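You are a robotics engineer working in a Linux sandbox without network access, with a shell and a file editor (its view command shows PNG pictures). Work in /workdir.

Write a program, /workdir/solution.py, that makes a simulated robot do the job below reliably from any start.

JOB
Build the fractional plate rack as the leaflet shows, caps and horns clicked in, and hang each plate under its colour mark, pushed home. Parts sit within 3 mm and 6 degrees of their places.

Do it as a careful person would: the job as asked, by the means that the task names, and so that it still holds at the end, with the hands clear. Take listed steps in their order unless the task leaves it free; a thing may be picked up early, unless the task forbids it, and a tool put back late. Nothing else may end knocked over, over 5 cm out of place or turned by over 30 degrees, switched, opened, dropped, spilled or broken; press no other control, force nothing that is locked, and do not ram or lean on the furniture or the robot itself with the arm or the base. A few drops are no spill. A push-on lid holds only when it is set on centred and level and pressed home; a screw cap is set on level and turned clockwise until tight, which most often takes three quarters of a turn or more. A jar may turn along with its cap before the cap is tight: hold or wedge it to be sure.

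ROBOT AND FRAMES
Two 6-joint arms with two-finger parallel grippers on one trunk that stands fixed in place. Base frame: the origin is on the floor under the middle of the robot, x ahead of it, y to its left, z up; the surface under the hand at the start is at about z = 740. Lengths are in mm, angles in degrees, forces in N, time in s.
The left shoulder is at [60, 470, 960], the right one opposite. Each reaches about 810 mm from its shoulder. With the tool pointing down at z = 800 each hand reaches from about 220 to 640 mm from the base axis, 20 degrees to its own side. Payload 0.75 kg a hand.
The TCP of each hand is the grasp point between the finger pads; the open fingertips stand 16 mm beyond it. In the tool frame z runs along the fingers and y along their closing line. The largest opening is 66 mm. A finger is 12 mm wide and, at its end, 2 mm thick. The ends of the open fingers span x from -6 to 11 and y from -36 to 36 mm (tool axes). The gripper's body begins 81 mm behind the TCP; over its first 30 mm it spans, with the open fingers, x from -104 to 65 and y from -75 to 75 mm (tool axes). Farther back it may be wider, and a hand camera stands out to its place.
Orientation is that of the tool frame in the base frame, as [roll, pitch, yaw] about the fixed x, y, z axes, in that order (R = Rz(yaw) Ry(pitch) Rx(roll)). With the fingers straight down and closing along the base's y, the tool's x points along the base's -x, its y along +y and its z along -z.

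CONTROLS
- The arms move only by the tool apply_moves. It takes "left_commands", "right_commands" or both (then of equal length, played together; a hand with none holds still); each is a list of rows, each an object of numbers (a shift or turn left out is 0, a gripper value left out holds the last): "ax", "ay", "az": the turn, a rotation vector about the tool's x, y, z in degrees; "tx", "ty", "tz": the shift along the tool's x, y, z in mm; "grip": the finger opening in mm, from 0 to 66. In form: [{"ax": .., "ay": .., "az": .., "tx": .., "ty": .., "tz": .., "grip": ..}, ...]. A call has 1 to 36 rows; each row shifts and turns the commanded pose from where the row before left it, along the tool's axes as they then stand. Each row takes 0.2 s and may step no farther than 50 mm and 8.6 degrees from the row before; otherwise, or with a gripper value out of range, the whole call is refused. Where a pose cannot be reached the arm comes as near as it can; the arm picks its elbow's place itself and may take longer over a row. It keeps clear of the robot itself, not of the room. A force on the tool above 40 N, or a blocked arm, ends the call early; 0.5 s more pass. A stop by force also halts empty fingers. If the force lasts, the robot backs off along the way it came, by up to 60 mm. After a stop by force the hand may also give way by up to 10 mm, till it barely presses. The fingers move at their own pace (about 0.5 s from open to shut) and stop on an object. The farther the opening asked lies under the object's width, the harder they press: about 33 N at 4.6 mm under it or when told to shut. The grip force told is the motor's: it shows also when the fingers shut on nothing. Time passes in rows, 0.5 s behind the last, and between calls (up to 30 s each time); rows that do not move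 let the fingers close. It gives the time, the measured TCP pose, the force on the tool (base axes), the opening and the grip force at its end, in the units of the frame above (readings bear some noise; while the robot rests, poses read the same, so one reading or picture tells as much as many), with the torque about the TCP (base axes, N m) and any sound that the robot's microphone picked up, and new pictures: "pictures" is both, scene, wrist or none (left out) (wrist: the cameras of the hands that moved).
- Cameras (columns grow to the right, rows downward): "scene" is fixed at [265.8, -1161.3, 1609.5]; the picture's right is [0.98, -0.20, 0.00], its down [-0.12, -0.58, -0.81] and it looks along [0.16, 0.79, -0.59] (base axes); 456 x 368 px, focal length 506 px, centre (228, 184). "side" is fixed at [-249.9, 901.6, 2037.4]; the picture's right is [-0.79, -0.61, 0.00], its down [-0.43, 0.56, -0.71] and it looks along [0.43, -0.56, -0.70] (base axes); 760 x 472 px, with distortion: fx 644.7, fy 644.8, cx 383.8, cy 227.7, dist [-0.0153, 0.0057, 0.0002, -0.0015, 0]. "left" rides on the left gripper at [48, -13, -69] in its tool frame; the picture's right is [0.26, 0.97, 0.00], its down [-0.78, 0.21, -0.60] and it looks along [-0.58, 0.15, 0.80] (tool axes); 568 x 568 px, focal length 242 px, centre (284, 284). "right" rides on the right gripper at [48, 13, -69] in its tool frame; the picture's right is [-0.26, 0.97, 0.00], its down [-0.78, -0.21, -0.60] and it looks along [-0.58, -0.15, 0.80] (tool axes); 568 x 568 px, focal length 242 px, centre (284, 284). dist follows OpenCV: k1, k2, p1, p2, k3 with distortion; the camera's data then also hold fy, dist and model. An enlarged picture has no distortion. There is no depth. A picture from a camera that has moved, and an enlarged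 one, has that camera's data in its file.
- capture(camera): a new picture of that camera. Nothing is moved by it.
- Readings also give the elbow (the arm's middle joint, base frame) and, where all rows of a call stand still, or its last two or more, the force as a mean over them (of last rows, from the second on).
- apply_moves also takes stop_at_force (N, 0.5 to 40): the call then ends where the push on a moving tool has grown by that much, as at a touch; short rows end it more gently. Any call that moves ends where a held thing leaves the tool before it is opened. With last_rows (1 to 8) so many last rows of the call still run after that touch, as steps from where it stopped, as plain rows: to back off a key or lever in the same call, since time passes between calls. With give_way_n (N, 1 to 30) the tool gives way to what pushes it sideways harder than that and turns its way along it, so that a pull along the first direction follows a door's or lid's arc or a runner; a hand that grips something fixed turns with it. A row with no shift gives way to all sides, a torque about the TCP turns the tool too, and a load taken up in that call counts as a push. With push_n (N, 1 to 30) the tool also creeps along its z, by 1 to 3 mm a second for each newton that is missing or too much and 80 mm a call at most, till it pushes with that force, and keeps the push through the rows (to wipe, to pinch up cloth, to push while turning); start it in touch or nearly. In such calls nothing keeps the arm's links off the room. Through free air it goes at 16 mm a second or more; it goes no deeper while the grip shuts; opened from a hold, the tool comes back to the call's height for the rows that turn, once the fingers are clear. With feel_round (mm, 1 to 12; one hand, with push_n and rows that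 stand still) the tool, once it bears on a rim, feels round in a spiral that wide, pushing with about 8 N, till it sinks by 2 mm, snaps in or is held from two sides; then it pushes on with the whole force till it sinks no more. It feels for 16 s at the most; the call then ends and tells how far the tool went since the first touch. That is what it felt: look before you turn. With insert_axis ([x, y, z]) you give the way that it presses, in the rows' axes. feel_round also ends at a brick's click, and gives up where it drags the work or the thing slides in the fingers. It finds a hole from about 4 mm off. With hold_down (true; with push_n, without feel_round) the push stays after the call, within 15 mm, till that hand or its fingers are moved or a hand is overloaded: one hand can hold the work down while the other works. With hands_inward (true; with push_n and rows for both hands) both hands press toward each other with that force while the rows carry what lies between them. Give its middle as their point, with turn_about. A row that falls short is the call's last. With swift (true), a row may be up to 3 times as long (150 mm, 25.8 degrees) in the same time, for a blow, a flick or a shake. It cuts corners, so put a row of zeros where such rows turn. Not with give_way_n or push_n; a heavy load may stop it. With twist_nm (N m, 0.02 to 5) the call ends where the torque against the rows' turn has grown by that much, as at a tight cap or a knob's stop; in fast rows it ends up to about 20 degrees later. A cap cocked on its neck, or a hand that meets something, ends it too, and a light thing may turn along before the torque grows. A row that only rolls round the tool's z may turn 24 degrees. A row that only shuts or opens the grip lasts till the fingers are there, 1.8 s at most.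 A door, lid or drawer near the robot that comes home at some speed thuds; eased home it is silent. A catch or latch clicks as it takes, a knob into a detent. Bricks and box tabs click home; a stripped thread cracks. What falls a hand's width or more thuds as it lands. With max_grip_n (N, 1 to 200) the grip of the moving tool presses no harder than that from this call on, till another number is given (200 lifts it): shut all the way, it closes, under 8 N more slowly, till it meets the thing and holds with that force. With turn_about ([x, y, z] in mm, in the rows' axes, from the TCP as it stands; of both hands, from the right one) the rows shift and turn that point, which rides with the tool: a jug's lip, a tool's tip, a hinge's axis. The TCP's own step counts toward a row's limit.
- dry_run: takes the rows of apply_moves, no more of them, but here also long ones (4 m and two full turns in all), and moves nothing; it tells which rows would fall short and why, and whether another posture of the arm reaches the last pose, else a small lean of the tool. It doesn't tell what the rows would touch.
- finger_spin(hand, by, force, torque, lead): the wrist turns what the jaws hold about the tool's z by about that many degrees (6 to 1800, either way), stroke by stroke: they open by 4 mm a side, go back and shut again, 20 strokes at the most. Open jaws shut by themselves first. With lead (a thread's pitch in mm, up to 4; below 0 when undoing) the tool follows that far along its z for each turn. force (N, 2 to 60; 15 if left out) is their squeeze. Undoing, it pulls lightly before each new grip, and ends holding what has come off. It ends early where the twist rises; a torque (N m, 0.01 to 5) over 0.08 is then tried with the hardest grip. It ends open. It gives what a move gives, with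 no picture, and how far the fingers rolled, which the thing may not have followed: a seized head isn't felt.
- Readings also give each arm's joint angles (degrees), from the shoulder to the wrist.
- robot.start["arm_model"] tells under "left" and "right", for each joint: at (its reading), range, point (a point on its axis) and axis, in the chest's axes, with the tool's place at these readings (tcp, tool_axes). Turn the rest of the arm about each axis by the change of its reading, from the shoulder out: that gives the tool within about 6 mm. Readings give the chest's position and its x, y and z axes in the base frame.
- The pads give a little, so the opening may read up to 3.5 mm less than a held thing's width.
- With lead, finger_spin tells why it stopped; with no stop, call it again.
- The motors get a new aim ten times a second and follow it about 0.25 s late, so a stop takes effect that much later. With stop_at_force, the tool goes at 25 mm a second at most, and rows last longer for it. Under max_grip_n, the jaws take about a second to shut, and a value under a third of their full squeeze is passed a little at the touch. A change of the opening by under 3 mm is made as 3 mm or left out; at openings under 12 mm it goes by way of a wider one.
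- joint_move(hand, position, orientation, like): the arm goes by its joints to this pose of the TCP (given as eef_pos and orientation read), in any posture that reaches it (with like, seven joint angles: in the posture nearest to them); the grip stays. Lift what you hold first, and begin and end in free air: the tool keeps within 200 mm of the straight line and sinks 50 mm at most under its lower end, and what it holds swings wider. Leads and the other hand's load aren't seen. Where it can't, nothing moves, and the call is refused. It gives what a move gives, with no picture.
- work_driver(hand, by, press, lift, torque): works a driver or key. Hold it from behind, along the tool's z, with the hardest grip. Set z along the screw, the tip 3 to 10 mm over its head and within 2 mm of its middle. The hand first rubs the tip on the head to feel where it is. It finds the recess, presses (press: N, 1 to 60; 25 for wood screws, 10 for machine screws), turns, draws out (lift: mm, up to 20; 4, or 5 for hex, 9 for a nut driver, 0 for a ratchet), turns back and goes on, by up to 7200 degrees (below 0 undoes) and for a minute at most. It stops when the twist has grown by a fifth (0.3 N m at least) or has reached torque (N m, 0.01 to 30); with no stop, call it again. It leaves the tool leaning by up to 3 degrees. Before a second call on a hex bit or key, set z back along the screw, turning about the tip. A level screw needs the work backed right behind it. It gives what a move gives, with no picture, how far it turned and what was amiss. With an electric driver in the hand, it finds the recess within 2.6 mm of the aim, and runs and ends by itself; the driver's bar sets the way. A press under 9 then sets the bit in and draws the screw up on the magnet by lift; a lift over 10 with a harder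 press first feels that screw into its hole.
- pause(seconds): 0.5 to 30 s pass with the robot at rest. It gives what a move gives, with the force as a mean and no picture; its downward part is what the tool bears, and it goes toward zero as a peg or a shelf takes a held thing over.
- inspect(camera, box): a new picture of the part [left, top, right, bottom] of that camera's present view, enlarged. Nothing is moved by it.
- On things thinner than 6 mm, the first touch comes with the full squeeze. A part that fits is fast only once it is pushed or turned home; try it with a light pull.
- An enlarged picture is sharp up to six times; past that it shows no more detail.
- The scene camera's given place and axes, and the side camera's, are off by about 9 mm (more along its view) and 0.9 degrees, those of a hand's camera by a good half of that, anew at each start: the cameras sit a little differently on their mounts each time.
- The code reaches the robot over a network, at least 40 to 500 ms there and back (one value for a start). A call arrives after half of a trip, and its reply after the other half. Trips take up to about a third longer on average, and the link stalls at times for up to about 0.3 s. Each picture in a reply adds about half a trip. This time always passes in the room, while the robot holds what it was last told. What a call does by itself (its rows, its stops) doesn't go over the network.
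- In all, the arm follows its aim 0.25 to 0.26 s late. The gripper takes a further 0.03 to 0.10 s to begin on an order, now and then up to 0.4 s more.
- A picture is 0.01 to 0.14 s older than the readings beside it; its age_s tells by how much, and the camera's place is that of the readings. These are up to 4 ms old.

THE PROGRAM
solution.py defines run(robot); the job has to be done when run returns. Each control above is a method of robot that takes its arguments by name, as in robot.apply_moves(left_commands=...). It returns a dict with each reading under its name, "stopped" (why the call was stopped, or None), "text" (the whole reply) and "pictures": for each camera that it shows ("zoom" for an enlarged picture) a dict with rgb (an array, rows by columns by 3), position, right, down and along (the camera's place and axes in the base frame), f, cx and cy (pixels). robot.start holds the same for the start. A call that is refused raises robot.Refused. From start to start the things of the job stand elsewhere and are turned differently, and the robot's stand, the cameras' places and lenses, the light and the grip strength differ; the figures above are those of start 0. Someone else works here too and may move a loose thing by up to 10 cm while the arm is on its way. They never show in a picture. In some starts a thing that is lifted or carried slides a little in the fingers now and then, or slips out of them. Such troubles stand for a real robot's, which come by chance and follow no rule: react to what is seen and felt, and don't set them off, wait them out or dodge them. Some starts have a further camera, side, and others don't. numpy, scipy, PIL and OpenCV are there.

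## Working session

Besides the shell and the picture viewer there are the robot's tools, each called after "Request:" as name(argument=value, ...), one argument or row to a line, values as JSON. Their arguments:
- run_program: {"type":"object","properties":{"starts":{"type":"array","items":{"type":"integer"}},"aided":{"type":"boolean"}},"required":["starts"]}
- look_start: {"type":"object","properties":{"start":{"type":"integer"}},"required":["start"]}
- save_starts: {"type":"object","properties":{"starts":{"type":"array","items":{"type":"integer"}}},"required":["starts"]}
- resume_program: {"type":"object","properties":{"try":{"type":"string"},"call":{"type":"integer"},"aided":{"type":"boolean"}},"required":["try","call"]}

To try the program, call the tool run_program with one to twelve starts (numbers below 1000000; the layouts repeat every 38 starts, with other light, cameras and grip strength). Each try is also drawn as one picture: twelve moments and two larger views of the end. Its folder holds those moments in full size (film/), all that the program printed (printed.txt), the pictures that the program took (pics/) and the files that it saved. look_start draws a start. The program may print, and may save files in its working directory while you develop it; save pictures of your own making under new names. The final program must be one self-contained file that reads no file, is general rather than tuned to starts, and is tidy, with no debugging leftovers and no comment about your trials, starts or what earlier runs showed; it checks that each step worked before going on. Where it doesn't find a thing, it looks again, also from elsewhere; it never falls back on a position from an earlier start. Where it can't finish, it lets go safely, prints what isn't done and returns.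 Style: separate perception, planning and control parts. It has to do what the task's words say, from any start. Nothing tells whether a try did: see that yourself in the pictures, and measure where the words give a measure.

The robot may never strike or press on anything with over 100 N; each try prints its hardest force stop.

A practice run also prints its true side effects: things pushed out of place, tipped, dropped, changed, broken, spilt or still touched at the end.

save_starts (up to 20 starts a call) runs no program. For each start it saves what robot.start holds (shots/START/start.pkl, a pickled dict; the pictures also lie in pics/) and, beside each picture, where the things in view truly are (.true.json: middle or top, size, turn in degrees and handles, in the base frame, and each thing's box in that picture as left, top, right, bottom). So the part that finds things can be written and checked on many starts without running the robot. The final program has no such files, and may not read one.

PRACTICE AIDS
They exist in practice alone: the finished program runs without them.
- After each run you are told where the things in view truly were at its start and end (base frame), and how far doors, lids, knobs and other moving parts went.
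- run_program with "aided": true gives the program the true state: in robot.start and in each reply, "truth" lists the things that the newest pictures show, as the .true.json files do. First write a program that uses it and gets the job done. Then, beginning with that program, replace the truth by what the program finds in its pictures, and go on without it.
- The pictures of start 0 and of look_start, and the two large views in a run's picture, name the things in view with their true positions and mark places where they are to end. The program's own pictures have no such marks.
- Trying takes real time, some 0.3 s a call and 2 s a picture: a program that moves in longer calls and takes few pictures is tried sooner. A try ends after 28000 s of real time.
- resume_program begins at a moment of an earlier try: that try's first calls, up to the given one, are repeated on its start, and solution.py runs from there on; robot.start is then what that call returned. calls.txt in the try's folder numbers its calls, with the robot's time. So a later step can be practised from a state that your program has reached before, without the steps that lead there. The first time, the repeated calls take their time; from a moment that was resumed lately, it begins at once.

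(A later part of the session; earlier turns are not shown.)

Request:
run_program(
  starts=[0,2,10],
  aided=true,
)

```text
start 0: the program ran to its end; ended at 442 s after 221 calls; force stops 0; side effects: pr bumper0 is still touched; picture: runs/018_start0/film.png
truly, at the start (base frame, mm): plywood back panel middle [595.0, -120.0, 796.0], turned -90.0 degrees; rubber bumper middle [415.0, -512.0, 779.0], turned -90.0 degrees; orange eighth-kilo plate middle [415.0, 143.0, 788.0], turned -90.0 degrees; orange eighth-kilo plate middle [487.0, 143.0, 788.0], turned -90.0 degrees; orange eighth-kilo plate middle [451.0, 263.0, 788.0], turned -90.0 degrees; orange eighth-kilo plate middle [523.0, 263.0, 788.0], turned -90.0 degrees; rubber bumper middle [451.0, -512.0, 779.0], turned -90.0 degrees; teal quarter-kilo plate middle [451.0, 142.0, 792.0], turned -90.0 degrees; teal quarter-kilo plate middle [559.0, 142.0, 792.0], turned -90.0 degrees; teal quarter-kilo plate middle [415.0, 262.0, 792.0], turned -90.0 degrees; teal quarter-kilo plate middle [559.0, 262.0, 792.0], turned -90.0 degrees; rubber bumper middle [487.0, -512.0, 779.0], turned -90.0 degrees; white half-kilo plate middle [523.0, 142.0, 796.0], turned -90.0 degrees; white half-kilo plate middle [487.0, 262.0, 796.0], turned -90.0 degrees; channel cap middle [454.0, -352.0, 747.0], turned -42.0 degrees; channel cap middle [667.0, -331.0, 747.0], turned -62.0 degrees
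truly, at the end (base frame, mm): plywood back panel middle [490.0, -121.0, 802.0], turned -90.0 degrees; rubber bumper middle [414.0, -511.0, 858.0], turned -90.0 degrees; orange eighth-kilo plate middle [415.0, 143.0, 788.0], turned -90.0 degrees; orange eighth-kilo plate middle [487.0, 143.0, 788.0], turned -90.0 degrees; orange eighth-kilo plate middle [451.0, 263.0, 788.0], turned -90.0 degrees; orange eighth-kilo plate middle [523.0, 263.0, 788.0], turned -90.0 degrees; rubber bumper middle [451.0, -512.0, 779.0], turned -90.0 degrees; teal quarter-kilo plate middle [451.0, 142.0, 792.0], turned -90.0 degrees; teal quarter-kilo plate middle [559.0, 142.0, 792.0], turned -90.0 degrees; teal quarter-kilo plate middle [415.0, 262.0, 792.0], turned -90.0 degrees; teal quarter-kilo plate middle [559.0, 262.0, 792.0], turned -90.0 degrees; rubber bumper middle [487.0, -512.0, 779.0], turned -90.0 degrees; white half-kilo plate middle [523.0, 142.0, 796.0], turned -90.0 degrees; white half-kilo plate middle [487.0, 262.0, 796.0], turned -90.0 degrees; channel cap middle [490.0, 47.0, 850.0], turned -91.0 degrees; channel cap middle [490.0, -287.0, 850.0], turned -89.0 degrees
-0.2  0.1] sd[0.3 0.1 0.2] at [-32.5   0.2  68.6] r[-10.2  -0.2   0.1]  
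[214 426s] === STEP 6 the bumper under the orange mark
[214 426s]  grasp bumper 1.0 right w8.0 q[-17  21 113  21  56  58] z[ 0.   0.3 -0.9] q[ 41  45  65  26  54 117] z[ 0.   0.5 -0.9]
[215 433s]   r move 399 err [-2.9  4.3 -2.6  0.9  0.7 -0.1] dq[12 25 50 72 28 -8] F[0.9 0.4 2.5] g25.8
[216 433s]    bear right q0.76/359 [-0.1 -0.2 -0.2 -0.1 -0.1  0. ]
[216 433s]    meas bumper q0.77/104 d[ 0.3  0.6 -0.1 -0.   0.2  0.2] sd[0.2 0.5 0.9] at [ -74.7 -391.7   38.8] r[-0.   0.2  0.2] err [ 0.3  0.3 -0.2] yaw -90.0 tilt 90 
[217 436s]   r move 34 err [ 1.1  0.1 -0.3  0.6  0.1 -0.2] dq[-23  36 -36  60  40 -34] F[ 1.7 -1.   3.1] g25.8
[218 436s]    bear right q0.73/359 [-0.1 -0.4 -0.4 -0.  -0.  -0. ]
[218 436s]    meas bumper q0.79/116 d[-0.4  0.  -0.4 -0.   0.3 -0.1] sd[0.2 0.4 0.8] at [ -75.1 -391.6   38.4] r[0.  0.5 0.1] err [-0.1  0.4 -0.6] yaw -90.0 tilt 90 
[219 438s]   r move 12 err [ 0.2 -0.4 -0.  -0.  -0.2  0.1] dq[ -7  -3   5   8 -12 -27] F[ 1.  -1.4  2.9] g25.8
[220 439s]   r grip 0 -> 7.0 32.4N
[221 442s]   r move 79 err [-1.3  0.5 -0.9 -0.   0.2  0.2] dq[  9   1  17 -15   5  -6] F[-0.1 -1.  -4.2] g7.0
[221 442s]  carry 0.9 right w8.0 q[ 41  45  65  27  54 117] z[ 0.   0.5 -0.9]
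Traceback (most recent call last):
  File "solution.py", line 2134, in run
    if D.state is None: return _run(spy)
                               ~~~~^^^^^
  File "solution.py", line 2033, in run
    job.do(step)
    ~~~~~~^^^^^^
  File "solution.py", line 2077, in g
    r=f(s,*a,**k)
  File "solution.py", line 2022, in do
    if step.attempt():
       ~~~~~~~~~~~~^^
  File "solution.py", line 1804, in attempt
    arm, watcher = plan.arm, worker.carry(plan, self.place)
                             ~~~~~~~~~~~~^^^^^^^^^^^^^^^^^^
  File "solution.py", line 2077, in g
    r=f(s,*a,**k)
  File "solution.py", line 1671, in carry
    self.travel_to(arm, shifted(tool, -place.way_in), onward=[tool])
    ~~~~~~~~~~~~~~^^^^^^^^^^^^^^^^^^^^^^^^^^^^^^^^^^^^^^^^^^^^^^^^^^
  File "solution.py", line 1599, in travel_to
    self.travel(arm, goal, grip, onward)
    ~~~~~~~~~~~^^^^^^^^^^^^^^^^^^^^^^^^^
  File "solution.py", line 1589, in travel
    corners = self.planner.route(arm, goal, max(arm.opening, grip or 0), other if other.held else None)
  File "solution.py", line 1540, in route
    raise Trouble(f'there is no free way for the {arm.side} arm')
core.Trouble: there is no free way for the right arm
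[221 442s] cpu 26

start 2: the program ran to its end; ended at 30 s after 20 calls; force stops 0; side effects: pr panel is still touched; picture: runs/018_start2/film.png
truly, at the start (base frame, mm): plywood back panel middle [595.0, -20.0, 796.0], turned -90.0 degrees; rubber bumper middle [415.0, -412.0, 779.0], turned -90.0 degrees; orange eighth-kilo plate middle [415.0, 243.0, 788.0], turned -90.0 degrees; orange eighth-kilo plate middle [487.0, 243.0, 788.0], turned -90.0 degrees; orange eighth-kilo plate middle [451.0, 363.0, 788.0], turned -90.0 degrees; orange eighth-kilo plate middle [523.0, 363.0, 788.0], turned -90.0 degrees; rubber bumper middle [451.0, -412.0, 779.0], turned -90.0 degrees; teal quarter-kilo plate middle [451.0, 242.0, 792.0], turned -90.0 degrees; teal quarter-kilo plate middle [559.0, 242.0, 792.0], turned -90.0 degrees; teal quarter-kilo plate middle [415.0, 362.0, 792.0], turned -90.0 degrees; teal quarter-kilo plate middle [559.0, 362.0, 792.0], turned -90.0 degrees; rubber bumper middle [487.0, -411.0, 779.0], turned -90.0 degrees; white half-kilo plate middle [523.0, 242.0, 796.0], turned -90.0 degrees; white half-kilo plate middle [487.0, 362.0, 796.0], turned -90.0 degrees; channel cap middle [327.0, -202.0, 747.0], turned 48.0 degrees; channel cap middle [484.0, -283.0, 747.0], turned 16.0 degrees
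truly, at the end (base frame, mm): plywood back panel middle [593.0, -20.0, 831.0], turned -92.0 degrees; rubber bumper middle [415.0, -412.0, 779.0], turned -90.0 degrees; orange eighth-kilo plate middle [415.0, 243.0, 788.0], turned -90.0 degrees; orange eighth-kilo plate middle [487.0, 243.0, 788.0], turned -90.0 degrees; orange eighth-kilo plate middle [451.0, 363.0, 788.0], turned -90.0 degrees; orange eighth-kilo plate middle [523.0, 363.0, 788.0], turned -90.0 degrees; rubber bumper middle [451.0, -412.0, 779.0], turned -90.0 degrees; teal quarter-kilo plate middle [451.0, 242.0, 792.0], turned -90.0 degrees; teal quarter-kilo plate middle [559.0, 242.0, 792.0], turned -90.0 degrees; teal quarter-kilo plate middle [415.0, 362.0, 792.0], turned -90.0 degrees; teal quarter-kilo plate middle [559.0, 362.0, 792.0], turned -90.0 degrees; rubber bumper middle [487.0, -411.0, 779.0], turned -90.0 degrees; white half-kilo plate middle [523.0, 242.0, 796.0], turned -90.0 degrees; white half-kilo plate middle [487.0, 362.0, 796.0], turned -90.0 degrees; channel cap middle [327.0, -202.0, 747.0], turned 48.0 degrees; channel cap middle [484.0, -283.0, 747.0], turned 16.0 degrees
right 0.86 [ 6.8  4.9 -6.6 -0.2 -0.1  0.3]
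[10 5s]    bear scene q0.62/753 [ 6.6 -6.3 -5.2  0.8  0.  -0.3]
[10 5s]    bear right q0.71/527 [-1.8  0.9 -5.3 -3.6 -1.9  0.5]
[10 5s]    bear left q0.65/908 [-1.4  4.3 -7.2  5.5 -1.  -2.7]
[10 5s]    bear side q0.74/1094 [-0.4  1.1  0.2 -0.  -0.1  0.4]
[10 5s] kit (array([497. , -20.2, 740. ]), array([ 0. ,  0. , -0.2]))
[11 5s]    bear right q0.78/384 [ 0.1 -0.4  1.6  0.1  0.1  0. ]
[11 5s] search cap (array([  -5.8, -263.1,   10.8]), array([  0.2,   0. , 105.3]), 'err [ 0.2 -0.1  0.3] yaw 16.0 tilt 0')
[12 5s] search cap (array([-162.6, -184.9,   11. ]), array([ -0. ,   0. , 137.8]), 'err [ 0.4 -2.9  0.5] yaw 48.0 tilt 0')
[12 5s] === STEP 0 the panel
[12 5s]  grasp panel 11.0 right w12 q[ 30  65  33  32  61 -70] z[ 0.1  0.6 -0.8] q[ 36  42  78  43  41 -83] z[ 0.1  0.6 -0.8]
[13 20s]   r move 336 err [-1.2 -0.7 -6.8 -0.3  1.2 -0.2] dq[ -7  79 -39   0  61  59] F[-16.9  -7.1   0.5] g30.0
[14 20s]    bear right q0.84/286 [-2.9  2.9 -1.2  0.4  0.3  0.5]
[14 20s]    meas panel q0.85/392 d[ 1.3 -1.4  1.1 -0.   0.   0. ] sd[0.2 1.  0.6] at [106.1  -0.9   7.4] r[-0.  -0.   0.2] err [ 1.1 -0.9  1.4] yaw -90.0 tilt 90 
[15 22s]   r move 36 err [-0.7  0.4 -1.6 -0.2  0.2 -0. ] dq[ 10  18 -15 -25  13  32] F[-15.8  -9.8   0.6] g30.0
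[16 22s]    bear right q0.85/290 [ 0.1 -0.1 -0.8  0.1  0.   0. ]
[16 22s]    meas panel q0.85/493 d[ 0.4 -0.2  0.8 -0.1 -0.1  0. ] sd[0.2 1.1 0.4] at [106.5  -1.1   8.1] r[-0.1 -0.1  0.2] err [ 1.4 -1.   2.1] yaw -90.0 tilt 90 
[17 25s]   r move 32 err [-0.3 -0.4 -2.3 -0.2  0.1  0.1] dq[  0  31 -28 -18  22   7] F[-18.8 -12.2   0.5] g30.0
[18 26s]   r move 3 err [ 0.   0.6  0.2 -0.1 -0.3  0.1] dq[  9  -2  -3 -19 -12  -5] F[-18.8 -11.2   2.5] g30.0
[19 28s]   r grip 0 -> 12.0 32.7N
[20 29s]   r move 36 err [-2.2  1.1 -9.5 -0.4  0.8  0.4] dq[ 13 127 -91   2  61  12] F[-0.1 -0.3 -7.8] g11.5
Traceback (most recent call last):
  File "solution.py", line 2134, in run
    if D.state is None: return _run(spy)
                               ~~~~^^^^^
  File "solution.py", line 2033, in run
    job.do(step)
    ~~~~~~^^^^^^
  File "solution.py", line 2077, in g
    r=f(s,*a,**k)
  File "solution.py", line 2022, in do
    if step.attempt():
       ~~~~~~~~~~~~^^
  File "solution.py", line 1803, in attempt
    plan = self.fetch()
  File "solution.py", line 1793, in fetch
    raise Trouble(f'the {self.kind} cannot be brought to its place')
core.Trouble: the panel cannot be brought to its place
[20 29s] cpu 6

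start 10: the program ran to its end; ended at 635 s after 378 calls; force stops 1, the hardest at 40 N; side effects: pr bumper0 is still touched; picture: runs/018_start10/film.png
truly, at the start (base frame, mm): plywood back panel middle [595.0, 30.0, 796.0], turned -90.0 degrees; rubber bumper middle [415.0, -362.0, 779.0], turned -90.0 degrees; orange eighth-kilo plate middle [415.0, 293.0, 788.0], turned -90.0 degrees; orange eighth-kilo plate middle [487.0, 293.0, 788.0], turned -90.0 degrees; orange eighth-kilo plate middle [451.0, 413.0, 788.0], turned -90.0 degrees; orange eighth-kilo plate middle [523.0, 413.0, 788.0], turned -90.0 degrees; rubber bumper middle [451.0, -362.0, 779.0], turned -90.0 degrees; teal quarter-kilo plate middle [451.0, 292.0, 792.0], turned -90.0 degrees; teal quarter-kilo plate middle [559.0, 292.0, 792.0], turned -90.0 degrees; teal quarter-kilo plate middle [415.0, 412.0, 792.0], turned -90.0 degrees; teal quarter-kilo plate middle [559.0, 412.0, 792.0], turned -90.0 degrees; rubber bumper middle [487.0, -361.0, 779.0], turned -90.0 degrees; white half-kilo plate middle [523.0, 292.0, 796.0], turned -90.0 degrees; white half-kilo plate middle [487.0, 412.0, 796.0], turned -90.0 degrees; channel cap middle [325.0, -221.0, 747.0], turned 142.0 degrees; channel cap middle [429.0, -254.0, 747.0], turned -170.0 degrees
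truly, at the end (base frame, mm): plywood back panel middle [490.0, 31.0, 802.0], turned -90.0 degrees; rubber bumper middle [435.0, 120.0, 866.0], turned -13.0 degrees; orange eighth-kilo plate middle [415.0, 293.0, 788.0], turned -90.0 degrees; orange eighth-kilo plate middle [487.0, 293.0, 788.0], turned -90.0 degrees; orange eighth-kilo plate middle [451.0, 413.0, 788.0], turned -90.0 degrees; orange eighth-kilo plate middle [523.0, 413.0, 788.0], turned -90.0 degrees; rubber bumper middle [451.0, -362.0, 779.0], turned -90.0 degrees; teal quarter-kilo plate middle [451.0, 292.0, 792.0], turned -90.0 degrees; teal quarter-kilo plate middle [559.0, 292.0, 792.0], turned -90.0 degrees; teal quarter-kilo plate middle [415.0, 412.0, 792.0], turned -90.0 degrees; teal quarter-kilo plate middle [559.0, 412.0, 792.0], turned -90.0 degrees; rubber bumper middle [487.0, -361.0, 779.0], turned -90.0 degrees; white half-kilo plate middle [523.0, 292.0, 796.0], turned -90.0 degrees; white half-kilo plate middle [487.0, 412.0, 796.0], turned -90.0 degrees; channel cap middle [490.0, -137.0, 850.0], turned -90.0 degrees; channel cap middle [490.0, 197.0, 850.0], turned -90.0 degrees
2] dq[  3  68 -62 -26  73 -25] F[-3.  -9.6  0.9] g65.9
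[373 629s]    bear left q0.78/402 [-0.8  0.1 -0.   0.   0.  -0. ]
[374 629s]    bear right q0.70/992 [-0.6  0.4  0.  -0.   0.  -0.2]
[374 629s]    meas bumper q0.66/484 d[ 1.2 -0.9 -0.2 -1.4 -0.3 -1.8] sd[0.3 1.8 0.2] at [-45.6  92.9 134.7] r[ -6.2 129.3 115.2] err [ 2.4  1.9 -0.3] yaw -42.0 tilt 83 
[375 632s]   l move 14 err [ 19.2 -16.9  52.5  -4.9  -5.9  -0.1] dq[ -11 -392 -352   28  -27   -4] F[ 6.5 -6.9 28.2] g7.4
[376 632s]    bear left q0.73/412 [-0.   0.2 -0.1  0.  -0.  -0. ]
[377 632s]    bear right q0.68/1237 [-0.2 -0.1  0.2  0.   0.  -0. ]
[377 632s]    meas bumper q0.66/442 d[ 0.2  1.2  0.3  2.4 -0.1  0.4] sd[0.3 1.8 0.2] at [-51.1  94.1 121.7] r[ -6.3 133.7 113.8] err [ 2.9  2.1 -0.3] yaw -50.0 tilt 85 
[378 635s]    TEXT stopped in row 5 (left hand): the force on the tool passed its limit at 40 N (the readings are from after the stop); the commanded pose is now the measured one
Traceback (most recent call last):
  File "solution.py", line 2134, in run
    if D.state is None: return _run(spy)
                               ~~~~^^^^^
  File "solution.py", line 2033, in run
    job.do(step)
    ~~~~~~^^^^^^
  File "solution.py", line 2077, in g
    r=f(s,*a,**k)
  File "solution.py", line 2022, in do
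    if step.attempt():
       ~~~~~~~~~~~~^^
  File "solution.py", line 1807, in attempt
    self.insert(arm, watcher)
    ~~~~~~~~~~~^^^^^^^^^^^^^^
  File "solution.py", line 1977, in insert
    self.worker.line_up(arm, watcher, shifted(place.pose, -place.way_in + self.direction(5 * EX)),
    ~~~~~~~~~~~~~~~~~~~^^^^^^^^^^^^^^^^^^^^^^^^^^^^^^^^^^^^^^^^^^^^^^^^^^^^^^^^^^^^^^^^^^^^^^^^^^^
  File "solution.py", line 1665, in line_up
    arm.line(shifted(tool, -arm.RUN_UP * direction))
    ~~~~~~~~^^^^^^^^^^^^^^^^^^^^^^^^^^^^^^^^^^^^^^^^
  File "solution.py", line 1152, in line
    self.follow(*legs, pace=pace, grip=grip, touching=touching)
    ~~~~~~~~~~~^^^^^^^^^^^^^^^^^^^^^^^^^^^^^^^^^^^^^^^^^^^^^^^^
  File "solution.py", line 2077, in g
    r=f(s,*a,**k)
  File "solution.py", line 1146, in follow
    raise Trouble(f'the {self.side} arm {self.reply["stopped"]}')
core.Trouble: the left arm stopped in row 5 (left hand): the force on the tool passed its limit at 40 N (the readings are from after the stop); the commanded pose is now the measured one
[378 635s] cpu 47
```

```bash
cd /workdir && dev/lg 18 80 214 0 | grep -v ' [lr] move' | cut -c1-150 | grep -v 'grip\|meas'; echo; dev/lg 18 0 400 10 | grep 'STEP\|TEXT\|BAD\|rack\|grasp\|carry' | cut -c1-170
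```

```text
84 === STEP 3 the horn under the white mark
84 grasp horn 2.9 right w47.0 q[14 38 91 -12 33 22] z[0.3 -0. -0.9] q[36 26 105 -23 36 52] z[0.3 -0. -0.9]
91 carry 2.9 right w47.0 q[36 26 105 -23 36 52] z[0.3 -0. -0.9]
98 touch plan left [-68. 30. 14.9] [0.2 -0.5 -0.9] [-0.7 0.6 -0.5] q [-54 59 55 -14 36 -1]
102 l touch 14 err [0.6 0.3 2.4 0. 0.1 0.2] F[-5.5 7.2 7.4] g0.0
103 l push 18 moved [0.5 -0.5 -0.3 0. -0. 0.1] F[0.4 0.5 23.1] g0.0
104 r touch 15 err [-1.1 0.7 -0.9 -0.1 0. 0.1] F[-7.7 -4. 1.4] g46.9
105 r push 10 moved [0.5 0.1 0.5 0.1 0.1 -0.4] F[-10.7 0.2 -2.8] g46.9
106 r push 15 moved [0.1 -0. 0.1 0.1 0.1 -0.1] F[-15.7 1.7 -5.2] g46.9
107 TEXT heard: snap
107 r push 20 moved [0.7 -0. -0.1 0.1 -0. 0.1] F[-19.6 -0.3 -11.] g46.9
108 r push 0 moved [-0.4 -1.1 -0.2 -0.1 0.2 -0.1] F[-3.5 -2.4 -1.9] g46.9
109 l push 0 moved [-0.1 -0.5 0.4 -0.1 0.1 0.2] F[1.3 -3. 0.3] g0.0
112 rack q0.84/807 d[0.1 -0.3 -0. 0. -0. 0.1] at [0. 0. 0.] [0. 0. 0.] 
117 === STEP 4 the horn under the orange mark
117 grasp horn 3.0 right w47.0 q[-10 38 93 22 34 -26] z[0.3 0.2 -0.9] q[50 44 73 -8 37 58] z[0.3 0.3 -0.9]
124 carry 2.9 right w47.0 q[50 44 73 -8 37 58] z[0.3 0.3 -0.9]
132 touch plan left [-0. 167. 118.8] [0. -0.7 -0.7] [-1. 0. -0.] q [-32 41 75 -53 49 0]
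137 l touch 14 err [1.6 -0.8 1.8 -0.3 -0.2 -0.3] F[0.6 0.1 5.2] g0.0
138 l push 18 moved [-0. -0. -0.8 -0.4 0.3 0.2] F[2.2 -1.5 21.6] g0.0
139 r touch 15 err [-0.9 0.2 -1.4 -0.2 0.3 -0.1] F[-8.3 -8.6 1.5] g46.5
140 r push 10 moved [0.7 0. 0.7 -0.4 0. 0.2] F[-17.7 -8.8 -2.4] g46.5
141 r push 15 moved [0.1 -0.2 0.1 -0.2 0. 0.2] F[-16.8 -2.1 -2.7] g46.5
142 r push 20 moved [0.1 0.1 0.1 -0.1 0.2 0.2] F[-28.5 -7.9 -2.4] g46.5
143 r push 24 moved [-0.3 -0.7 -0.3 -0.1 0. 0.2] F[-0.8 -0.1 0.1] g46.5
144 r push 0 moved [-0.4 1.4 0.3 0.3 -0. -0.] F[-1. -2.4 -3.7] g46.5
145 l push 0 moved [9.2 -8.9 36.4 -3.9 -2.3 1.1] F[7.6 -5.1 -2.8] g0.0
149 rack q0.71/692 d[0.4 -0.4 -0. -0. -0. 0.1] at [0. 0. 0.] [0. 0. 0.] 
the horn under the orange mark: the horn has not clicked in
149 carry 2.9 right w47.0 q[51 44 74 -8 36 59] z[0.3 0.3 -0.9]
156 touch plan left [-0. 167. 118.8] [0. -0.7 -0.7] [-1. 0. -0.] q [-32 41 75 -53 49 0]
162 l touch 14 err [0.7 -1. 3. -0.3 -0.1 0.] F[0.9 -0.9 2.8] g0.0
163 l push 18 moved [0.2 0.1 -2.3 0. 0.3 0.1] F[-2.7 3.7 20.3] g0.0
164 r touch 14 err [-2.3 0.1 -1.2 0. 0. -0.1] F[-7. -8.1 0.2] g46.5
165 r push 10 moved [1.8 -0.7 0.2 0.2 0.1 -0.1] F[-9.3 1.6 -3.5] g46.5
166 r push 15 moved [0.6 0.3 -0.2 0.5 0.1 -0.2] F[-9. 8.1 -2.2] g46.5
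167 TEXT heard: snap
167 r push 20 moved [0.8 0.3 0. 0.2 -0.1 0.4] F[-16.8 4.2 -4.8] g46.6
168 r push 0 moved [0.1 -0.8 0.1 -0. -0. -0.] F[2.1 4. -1.6] g46.6
169 l push 0 moved [-0.1 -0.2 -0.1 0. 0.5 -0.1] F[-2.3 2.8 3.8] g0.0
172 rack q0.79/803 d[0.6 -0.2 -0. -0. 0. 0.1] at [0. 0. 0.] [0. 0. 0.] 
177 === STEP 5 the horn under the teal mark
177 grasp horn 3.0 right w47.0 q[-4 38 95 37 35 -31] z[0.3 0.3 -0.9] q[44 33 92 -15 36 55] z[0.3 0.2 -0.9]
184 carry 4.0 right w47.0 q[44 34 92 -14 35 55] z[0.3 0.2 -0.9]
192 touch plan left [-0. 167. 119.9] [0.3 -0.2 -0.9] [-0.7 0.6 -0.4] q [-46 39 71 6 46 -6]
199 l touch 14 err [0.9 -0.4 3.1 -0.2 -0.1 0.3] F[-0.1 -0.4 3.5] g0.0
200 l push 18 moved [0.5 0.4 -0.7 -0.1 0.2 0.1] F[-3.7 4.5 18.7] g0.0
201 r touch 15 err [-0.9 0.1 -0.8 -0.1 0.1 0.1] F[-8.9 -5.5 3.3] g46.8
202 r push 10 moved [0.2 0.1 0.9 0.1 0.3 -0.2] F[-9.6 1. -1.5] g46.8
203 r push 15 moved [0.1 -0.1 0.1 0. 0.3 0.1] F[-19.5 -3.5 -4.4] g46.8
204 TEXT heard: snap
204 r push 20 moved [0.7 -0.2 -0.1 0.2 0.2 0.2] F[-19. 2.2 -9.6] g46.8
205 r push 0 moved [-0.4 -0.7 -0.3 0. 0.2 -0.1] F[-2.3 -3.1 -1.9] g46.8
206 l push 0 moved [-0.1 -0.1 0.5 -0.1 0.2 0.1] F[0.1 0.6 0.8] g0.0
209 bear right q0.00/0 [0. 0. 0. 0. 0. 0.] BAD
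209 bear right q0.00/0 [0. 0. 0. 0. 0. 0.] BAD
209 rack q0.69/1099 d[0. -0.5 0. 0. 0. -0.1] at [0. 0. 0.] [0. 0. 0.] 
214 === STEP 6 the bumper under the orange mark
214 grasp bumper 1.0 right w8.0 q[-17 21 113 21 56 58] z[0. 0.3 -0.9] q[41 45 65 26 54 117] z[0. 0.5 -0.9]

12 bear right q0.31/132 [-0.1 -3.4 0.1 0.3 0. 0.2] BAD
12 === STEP 0 the panel
12 grasp panel 8.0 left w12 q[-30 64 36 -36 59 73] z[0.1 -0.6 -0.8] q[-36 41 79 -46 40 86] z[0.1 -0.6 -0.8]
19 carry 6.8 left w12 q[-36 42 78 -44 41 84] z[0.1 -0.6 -0.8]
39 === STEP 1 the left cap
39 grasp cap 0.0 right w30.2 q[29 35 100 1 46 24] z[-0. -0. -1.]
46 carry 0.0 right w30.2 q[62 49 71 1 60 -24] z[0. 0. -1.]
54 grasp cap 0.0 left w30.2 q[-64 52 65 1 63 27] z[0. 0. -1.] q[-33 38 72 1 71 58] z[0. 0. -1.]
62 carry 0.0 left w30.2 q[-33 38 72 2 70 58] z[0. 0. -1.]
73 TEXT heard: snap
78 === STEP 2 the right cap
78 grasp cap 0.6 right w30.2 q[41 26 118 2 37 84] z[0. 0. -1.] q[37 45 58 1 78 -48] z[0. 0. -1.]
85 carry 0.4 right w30.2 q[37 45 58 1 77 -48] z[0. 0. -1.]
95 TEXT heard: snap
101 === STEP 3 the horn under the white mark
101 grasp horn 2.7 right w47.0 q[26 41 91 -42 33 62] z[0.5 -0.2 -0.9] q[52 39 84 -34 44 79] z[0.5 -0. -0.9]
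108 carry 2.1 right w47.0 q[52 39 84 -34 44 80] z[0.5 0. -0.9]
123 TEXT heard: snap
128 rack q0.80/825 d[0.7 -0.2 0. -0. 0. 0.1] at [0. 0. 0.] [0. 0. 0.] 
133 === STEP 4 the horn under the orange mark
133 grasp horn 4.2 right w47.0 q[26 43 82 0 33 34] z[0.3 0.2 -0.9] q[56 63 43 7 31 64] z[0.3 0.6 -0.7]
140 carry 4.2 right w47.0 q[56 63 43 7 32 64] z[0.3 0.6 -0.7]
158 TEXT stopped in row 4 (right hand): the arm was blocked; the commanded pose is now the measured one
164 rack q0.75/674 d[-0.1 0.2 -0. -0. -0. 0.2] at [0. 0. 0.] [0. 0. 0.] 
164 carry 4.2 right w47.0 q[56 63 43 7 31 64] z[0.3 0.6 -0.7]
181 TEXT stopped in row 4 (right hand): the arm was blocked; the commanded pose is now the measured one
187 rack q0.72/694 d[-0. 0.1 -0. -0. -0. 0.2] at [0. 0. 0.] [0. 0. 0.] 
187 carry 4.1 right w47.0 q[56 63 44 7 31 64] z[0.3 0.6 -0.7]
206 TEXT heard: snap | stopped in row 4 (right hand): the arm was blocked; the commanded pose is now the measured one
211 rack q0.78/756 d[0.5 0.1 0. 0. 0. 0.] at [0. 0. 0.] [0. 0. 0.] 
216 === STEP 5 the horn under the teal mark
216 grasp horn 3.2 right w47.0 q[3 38 95 38 30 -18] z[0.3 0.3 -0.9] q[52 49 63 -5 41 64] z[0.3 0.3 -0.9]
226 carry 2.9 right w47.0 q[52 50 63 -5 41 64] z[0.3 0.3 -0.9]
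242 TEXT stopped in row 6 (right hand): the arm was blocked; the commanded pose is now the measured one
248 rack q0.70/1148 d[0.2 0.5 -0. -0. -0. 0.3] at [0.2 0.5 -0.] [-0. -0. 0.3] 
248 carry 2.9 right w47.0 q[52 49 63 -5 40 64] z[0.3 0.3 -0.9]
265 TEXT stopped in row 6 (right hand): the arm was blocked; the commanded pose is now the measured one
271 rack q0.70/1161 d[0.1 -0. 0. 0. -0. 0.] at [0.2 0.5 -0.] [-0. -0. 0.3] 
271 carry 2.9 right w47.0 q[52 50 63 -5 41 63] z[0.3 0.3 -0.9]
288 TEXT stopped in row 6 (right hand): the arm was blocked; the commanded pose is now the measured one
294 rack q0.70/1185 d[-0.1 -0.1 0. 0. -0. -0.] at [0.2 0.5 -0.] [-0. -0. 0.3] 
294 carry 2.9 right w47.0 q[51 50 62 -4 42 62] z[0.3 0.3 -0.9]
311 TEXT stopped in row 6 (right hand): the arm was blocked; the commanded pose is now the measured one
317 rack q0.70/1188 d[0.1 -0. 0. 0. -0. 0.] at [0.2 0.5 -0.] [-0. -0. 0.3] 
317 carry 2.9 right w47.0 q[51 50 62 -3 41 62] z[0.3 0.3 -0.9]
336 TEXT heard: snap | stopped in row 6 (right hand): the arm was blocked; the commanded pose is now the measured one
341 bear right q0.92/2 [0. 0. 0. 0. 0. 0.] BAD
341 bear right q0.92/2 [0. 0. 0. 0. 0. 0.] BAD
341 rack q0.77/1182 d[0.3 -0.4 -0. 0. 0. -0.2] at [0.5 0.1 -0.] [0. -0. 0.1] 
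346 === STEP 6 the bumper under the orange mark
346 grasp bumper 0.1 right w8.0 q[16 19 114 2 48 -69] z[0. 0. -1.]
355 grasp bumper 1.5 left w8.0 q[-41 29 104 -100 45 -39] z[0. -0.9 -0.4]
369 carry 0.2 left w8.0 q[-40 42 67 1 72 51] z[-0. -0. -1.]
378 TEXT stopped in row 5 (left hand): the force on the tool passed its limit at 40 N (the readings are from after the stop); the commanded pose is now the measured one
```

```bash
cd /workdir && grep -h '^\[14[2-5] ' runs/018_start0/printed.txt | cut -c1-250; dev/lg 18 114 125 10 | grep 'push\|touch\|TEXT' ; dev/lg 18 150 162 10 | grep 'push\|touch\|TEXT'; dev/lg 18 200 208 10 | grep 'push\|touch\|TEXT'; dev/lg 18 234 245 10 | grep 'push\|touch\|TEXT'; dev/lg 18 330 338 10 | grep 'push\|touch\|TEXT';  dev/lg 18 346 378 10 | cut -c1-200; sed -n '143,144p;157,158p' runs/018_start0/calls.txt | cut -c1-300
```

```text
[142 284s]   r push 20 moved [ 0.1  0.1  0.1 -0.1  0.2  0.2] F[-28.5  -7.9  -2.4] g46.5
[143 286s]    TEXT stopped in row 3 (right hand): the arm was blocked; the commanded pose is now the measured one
[143 286s]   r push 24 moved [-0.3 -0.7 -0.3 -0.1  0.   0.2] F[-0.8 -0.1  0.1] g46.5
[144 288s]   r push 0 moved [-0.4  1.4  0.3  0.3 -0.  -0. ] F[-1.  -2.4 -3.7] g46.5
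[145 290s]   l push 0 moved [ 9.2 -8.9 36.4 -3.9 -2.3  1.1] F[ 7.6 -5.1 -2.8] g0.0
114 touch plan left [-68. 60. 14.] [0.2 -0.3 -1.] [-0.7 0.7 -0.3] q [-45 39 91 -5 33 4]
118 l touch 13 err [-0.2 -0.7 2.3 0. -0.1 -0.1] F[-1.1 1. 6.] g0.0
119 l push 18 moved [0.2 0.1 -0.1 0.1 -0.1 -0.1] F[1.2 -0.5 22.9] g0.0
120 r touch 15 err [-0.5 0.2 -0.5 -0.1 0. 0.1] F[-8.1 -9. 1.6] g46.2
121 r push 10 moved [0.5 0.3 0.2 0.2 0.1 -0.2] F[-9.3 2. -2.3] g46.2
122 r push 15 moved [0. 0.2 0.2 0.1 0.2 0.] F[-20.5 -6.7 -2.7] g46.2
123 TEXT heard: snap
123 r push 20 moved [1.1 -0. -0. 0.2 0.1 0.1] F[-22.5 -3.5 -5.3] g46.2
124 r push 0 moved [-0.3 -0.4 -0. -0.1 0. 0.1] F[0.7 0.8 -2.5] g46.2
125 l push 0 moved [-0.7 0.3 0.1 0.3 0.1 -0.2] F[-1. 2.4 -1.4] g0.0
153 l touch 13 err [0.3 -0. 2.1 -0.1 -0.1 -0.1] F[2.1 0.6 8.] g0.0
154 l push 18 moved [0.2 0.2 -0.4 -0.1 0.1 0.1] F[-0.7 0.4 22.6] g0.0
155 r touch 15 err [-1.8 0.4 -0.7 -0.1 0.1 0.2] F[-12.3 -17.1 2.2] g46.6
156 r push 10 moved [2.2 -0.2 0.9 -0. -0.1 -0.1] F[-19.1 -11.8 0.1] g46.6
157 r push 15 moved [0.6 0.5 0.1 -0.1 0.3 -0.1] F[-19.8 -5. 1.7] g46.6
158 TEXT stopped in row 4 (right hand): the arm was blocked; the commanded pose is now the measured one
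158 r push 20 moved [-1.2 -0.5 -0.6 -0.1 0. 0.2] F[-7.6 -10.3 0.7] g46.6
159 r push 0 moved [-0.2 1.2 1.2 0.3 0. -0.] F[0. -0.2 -4.1] g46.6
160 l push 0 moved [9.1 -6.3 26.3 -2.1 -2.9 0.3] F[0.7 -0.3 -4.8] g0.0
201 l touch 13 err [2. -1.3 3.8 -0.3 -0.3 0.1] F[0.9 -1.1 4.] g0.0
202 l push 18 moved [-0.4 0.4 -1.9 0.1 0.6 -0.1] F[-3.5 3.8 17.4] g0.0
203 r touch 15 err [-1.1 1. -0.4 -0.1 0. -0.1] F[-13.6 -16.4 1.3] g46.6
204 r push 10 moved [1.6 -0.2 0.5 0.1 0.2 -0.1] F[-5.2 5.6 0.2] g46.6
205 r push 15 moved [0.2 0.2 0.1 -0.1 0.1 -0.] F[-26.9 -17.3 1.6] g46.6
206 TEXT heard: snap | stopped in row 4 (right hand): the arm was blocked; the commanded pose is now the measured one
206 r push 20 moved [0.5 -0.4 0.4 -0.1 -0.1 0.3] F[-4.7 -7.5 0.7] g46.6
207 r push 0 moved [-0.4 0.2 0.3 0.2 0.2 -0.1] F[3.5 5.3 -1.3] g46.6
208 l push 0 moved [7.5 -5.8 20.3 -1.6 -1.9 0.1] F[0.1 0.4 -4.8] g0.0
237 l touch 11 err [1.1 -1.9 5.9 -0.4 -0.1 0.2] F[-0.3 1. 2.8] g0.0
238 l push 18 moved [-1.6 0.7 -3.7 0.4 1. 0.1] F[-5.6 2.9 15.7] g0.0
239 r touch 13 err [-1.5 0.5 -0. 0. 0.3 0.1] F[-10.4 -12. 0.7] g46.7
240 r push 10 moved [1. -0.3 0.2 0.1 0.2 -0.1] F[-16.5 -6.8 -2.1] g46.7
241 r push 15 moved [0.1 0.1 0.5 0.1 0.3 0.] F[-16.3 -1.5 -1.8] g46.7
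242 TEXT stopped in row 6 (right hand): the arm was blocked; the commanded pose is now the measured one
242 r push 20 moved [-1.5 -0.4 -0.2 -0.2 0.4 0.1] F[-7.8 -8.6 0.2] g46.7
243 r push 0 moved [0.8 1.2 0.6 0.4 -0.2 0.1] F[2.7 3.8 -1.9] g46.7
244 l push 0 moved [4.1 -1.8 15.1 -0.7 -1.3 -0.] F[1. -0.5 -4.3] g0.0
330 l touch 12 err [2.1 -1.9 6. -0.4 -0.4 -0.1] F[1.1 -0.5 3.3] g0.0
331 l push 18 moved [-1.1 0.7 -3.7 0.5 0.6 0.1] F[-0.6 0.1 16.6] g0.0
332 r touch 8 err [-8.5 3. -3. -0.6 0.8 0.2] F[-18.1 -18.2 4.4] g46.7
333 r touch 6 err [-2.7 1.5 -2.1 -0.2 0.2 0.1] F[10. 13.5 -4.9] g46.7
334 r push 10 moved [0.9 -0. -0.1 0.2 0.1 -0.1] F[-14.3 -5.1 -2.4] g46.7
335 r push 15 moved [1.2 -0.3 0.6 0.2 0.2 -0.1] F[-12.5 4.2 0.3] g46.7
336 TEXT heard: snap | stopped in row 6 (right hand): the arm was blocked; the commanded pose is now the measured one
336 r push 20 moved [1.3 -0.6 1.3 0.1 -0. 0.1] F[-7.8 -9.5 0.6] g46.7
337 r push 0 moved [-0.2 -0. 0.1 0. 0.1 -0.] F[-0.9 0. -1.4] g46.7
338 l push 0 moved [5. -2.2 14. -0.9 -1.4 -0.] F[-0.3 -0.4 -4.5] g0.0
346 meas horn q0.75/277 d[-0.8 0.1 -0.1 -0. 0.1 0.5] at [-32.4 0.2 68.9] r[0.6 0.1 0.5] 
346 === STEP 6 the bumper under the orange mark
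346 grasp bumper 0.1 right w8.0 q[16 19 114 2 48 -69] z[0. 0. -1.]
347 r move 358 err [-2.8 2.8 -2.3 1.1 0.4 0.2] F[-0.5 0. 1.6] g25.8
348 meas bumper q0.79/88 d[-0.6 -0.1 -0.2 0. 0.7 -0.8] at [-75.6 -392.4 38.7] r[0. 0.7 -0.8] err [-0.6 -0.4 -0.3] yaw -90.0 tilt 90 
349 r move 34 err [2. 0.3 1.6 0.6 -0.1 0.2] F[1.3 -0.1 2.9] g25.8
350 meas bumper q0.80/110 d[-0. -0.4 -0.2 0. 0.3 0.1] at [-75.6 -392.7 38.5] r[-0. 1. -0.7] err [-0.6 -0.7 -0.5] yaw -90.0 tilt 90 
351 r move 13 err [0.8 -0.1 0.2 -0. -0.2 0.1] F[0.8 -0.2 2.3] g25.8
352 r grip 0 -> 7.2 29.7N
353 r move 78 err [-0.6 -0.7 -2. -0.1 -0.2 -0.3] F[-0.9 0.4 -6.] g7.2
354 r move 325 err [0.8 -2.5 -0.9 -0.8 -0.4 0.2] F[-5.7 -8. -1.5] g7.2
355 meas bumper q0.80/101 d[0.5 0.1 -0.4 -0.1 -0.8 -0.7] at [-112.8 -59.9 173.1] r[21.9 -11.1 -2.2] err [-0.8 -0.9 7.1] yaw -90.0 tilt 100 
355 grasp bumper 1.5 left w8.0 q[-41 29 104 -100 45 -39] z[0. -0.9 -0.4]
356 l move 101 err [9.4 -6.4 92.6 -6.2 -10.2 -0.1] F[-7.2 5.3 0.1] g25.6
357 meas bumper q0.77/70 d[1.3 2.4 -1.2 0. 0.4 -0.3] at [-111.5 -57.5 171.9] r[21.8 -10.8 -2.6] err [0.5 0.5 4.9] yaw -90.0 tilt 100 
358 l move 91 err [8. -1.5 21.8 -0.7 -2.1 0.6] F[-6.8 6.2 1.] g25.6
359 l move 13 err [1.8 -1.4 9.9 -0.1 -1.2 0.2] F[-5.2 5.2 2.4] g25.6
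360 l move 3 err [1.3 -0.7 6.7 -0.3 -0.5 0.1] F[-5.6 5.1 2.2] g25.6
361 l move 1 err [1.7 -0.4 6.4 -0.1 -0.8 -0.2] F[-5.9 6. 2.1] g25.6
362 meas bumper q0.73/151 d[0.5 0.7 -0.9 0. 0.4 -0.] at [-111. -56.8 171.] r[21.9 -10.4 -2.7] err [1. 0.2 3.] yaw -90.0 tilt 100 
363 l move 11 err [2.3 -0.7 4.5 0.1 -0.9 -0.3] F[-5.4 6.2 3.] g25.6
364 l move 1 err [1.2 -0.2 3.6 -0.1 -0.4 -0.1] F[-4.7 4.4 0.] g25.6
365 l move 0 err [1.1 -0.2 3.2 0. -0.6 -0.1] F[-3.1 4.4 -0.3] g25.6
366 l move 1 err [0.8 -1. 3.5 -0.1 -0.5 0.] F[-1.9 4.3 -2.3] g25.6
367 l grip 0 -> 7.2 29.9N
368 r grip 16.0 -> 16.2 0.0N
369 r move 50 err [-0.7 -0.3 -0.1 -0.2 0.1 -0.1] F[-0.1 -0.1 -4.7] g16.2
369 carry 0.2 left w8.0 q[-40 42 67 1 72 51] z[-0. -0. -1.]
370 r move 394 err [-0.6 0.1 -1.3 1.4 -0.4 -0.] F[7.1 1.4 2.8] g16.2
371 l move 115 err [18.6 -13.7 66.5 -5.1 -7.5 -0.2] F[-3.5 3. -0.3] g7.2
372 r move 504 err [1.6 0.4 -2.5 -0.8 -0.4 -0.2] F[-3. -9.6 0.9] g65.9
374 meas bumper q0.66/484 d[1.2 -0.9 -0.2 -1.4 -0.3 -1.8] at [-45.6 92.9 134.7] r[-6.2 129.3 115.2] err [2.4 1.9 -0.3] yaw -42.0 tilt 83 
375 l move 14 err [19.2 -16.9 52.5 -4.9 -5.9 -0.1] F[6.5 -6.9 28.2] g7.4
377 meas bumper q0.66/442 d[0.2 1.2 0.3 2.4 -0.1 0.4] at [-51.1 94.1 121.7] r[-6.3 133.7 113.8] err [2.9 2.1 -0.3] yaw -50.0 tilt 85 
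378 TEXT stopped in row 5 (left hand): the force on the tool passed its limit at 40 N (the readings are from after the stop); the commanded pose is now the measured one
Traceback (most recent call last):
 File "solution.py", line 2134, in run
 if D.state is None: return _run(spy)
 ~~~~^^^^^
 File "solution.py", line 2033, in run
 job.do(step)
 ~~~~~~^^^^^^
 File "solution.py", line 2077, in g
 r=f(s,*a,**k)
 File "solution.py", line 2022, in do
 if step.attempt():
 ~~~~~~~~~~~~^^
 File "solution.py", line 1807, in attempt
 self.insert(arm, watcher)
 ~~~~~~~~~~~^^^^^^^^^^^^^^
 File "solution.py", line 1977, in insert
 self.worker.line_up(arm, watcher, shifted(place.pose, -place.way_in + self.direction(5 * EX)),
 ~~~~~~~~~~~~~~~~~~~^^^^^^^^^^^^^^^^^^^^^^^^^^^^^^^^^^^^^^^^^^^^^^^^^^^^^^^^^^^^^^^^^^^^^^^^^^^
 File "solution.py", line 1665, in line_up
 arm.line(shifted(tool, -arm.RUN_UP * direction))
 ~~~~~~~~^^^^^^^^^^^^^^^^^^^^^^^^^^^^^^^^^^^^^^^^
 File "solution.py", line 1152, in line
 self.follow(*legs, pace=pace, grip=grip, touching=touching)
 ~~~~~~~~~~~^^^^^^^^^^^^^^^^^^^^^^^^^^^^^^^^^^^^^^^^^^^^^^^^
 File "solution.py", line 2077, in g
 r=f(s,*a,**k)
 File "solution.py", line 1146, in follow
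 raise Trouble(f'the {self.side} arm {self.reply["stopped"]}')
core.Trouble: the left arm stopped in row 5 (left hand): the force on the tool passed its limit at 40 N (the readings are from after the stop); the commanded pose is now the measured one
378 cpu 47
143 285.5 s apply_moves
144 287.7 s apply_moves
157 316.2 s apply_moves
158 316.7 s capture
```

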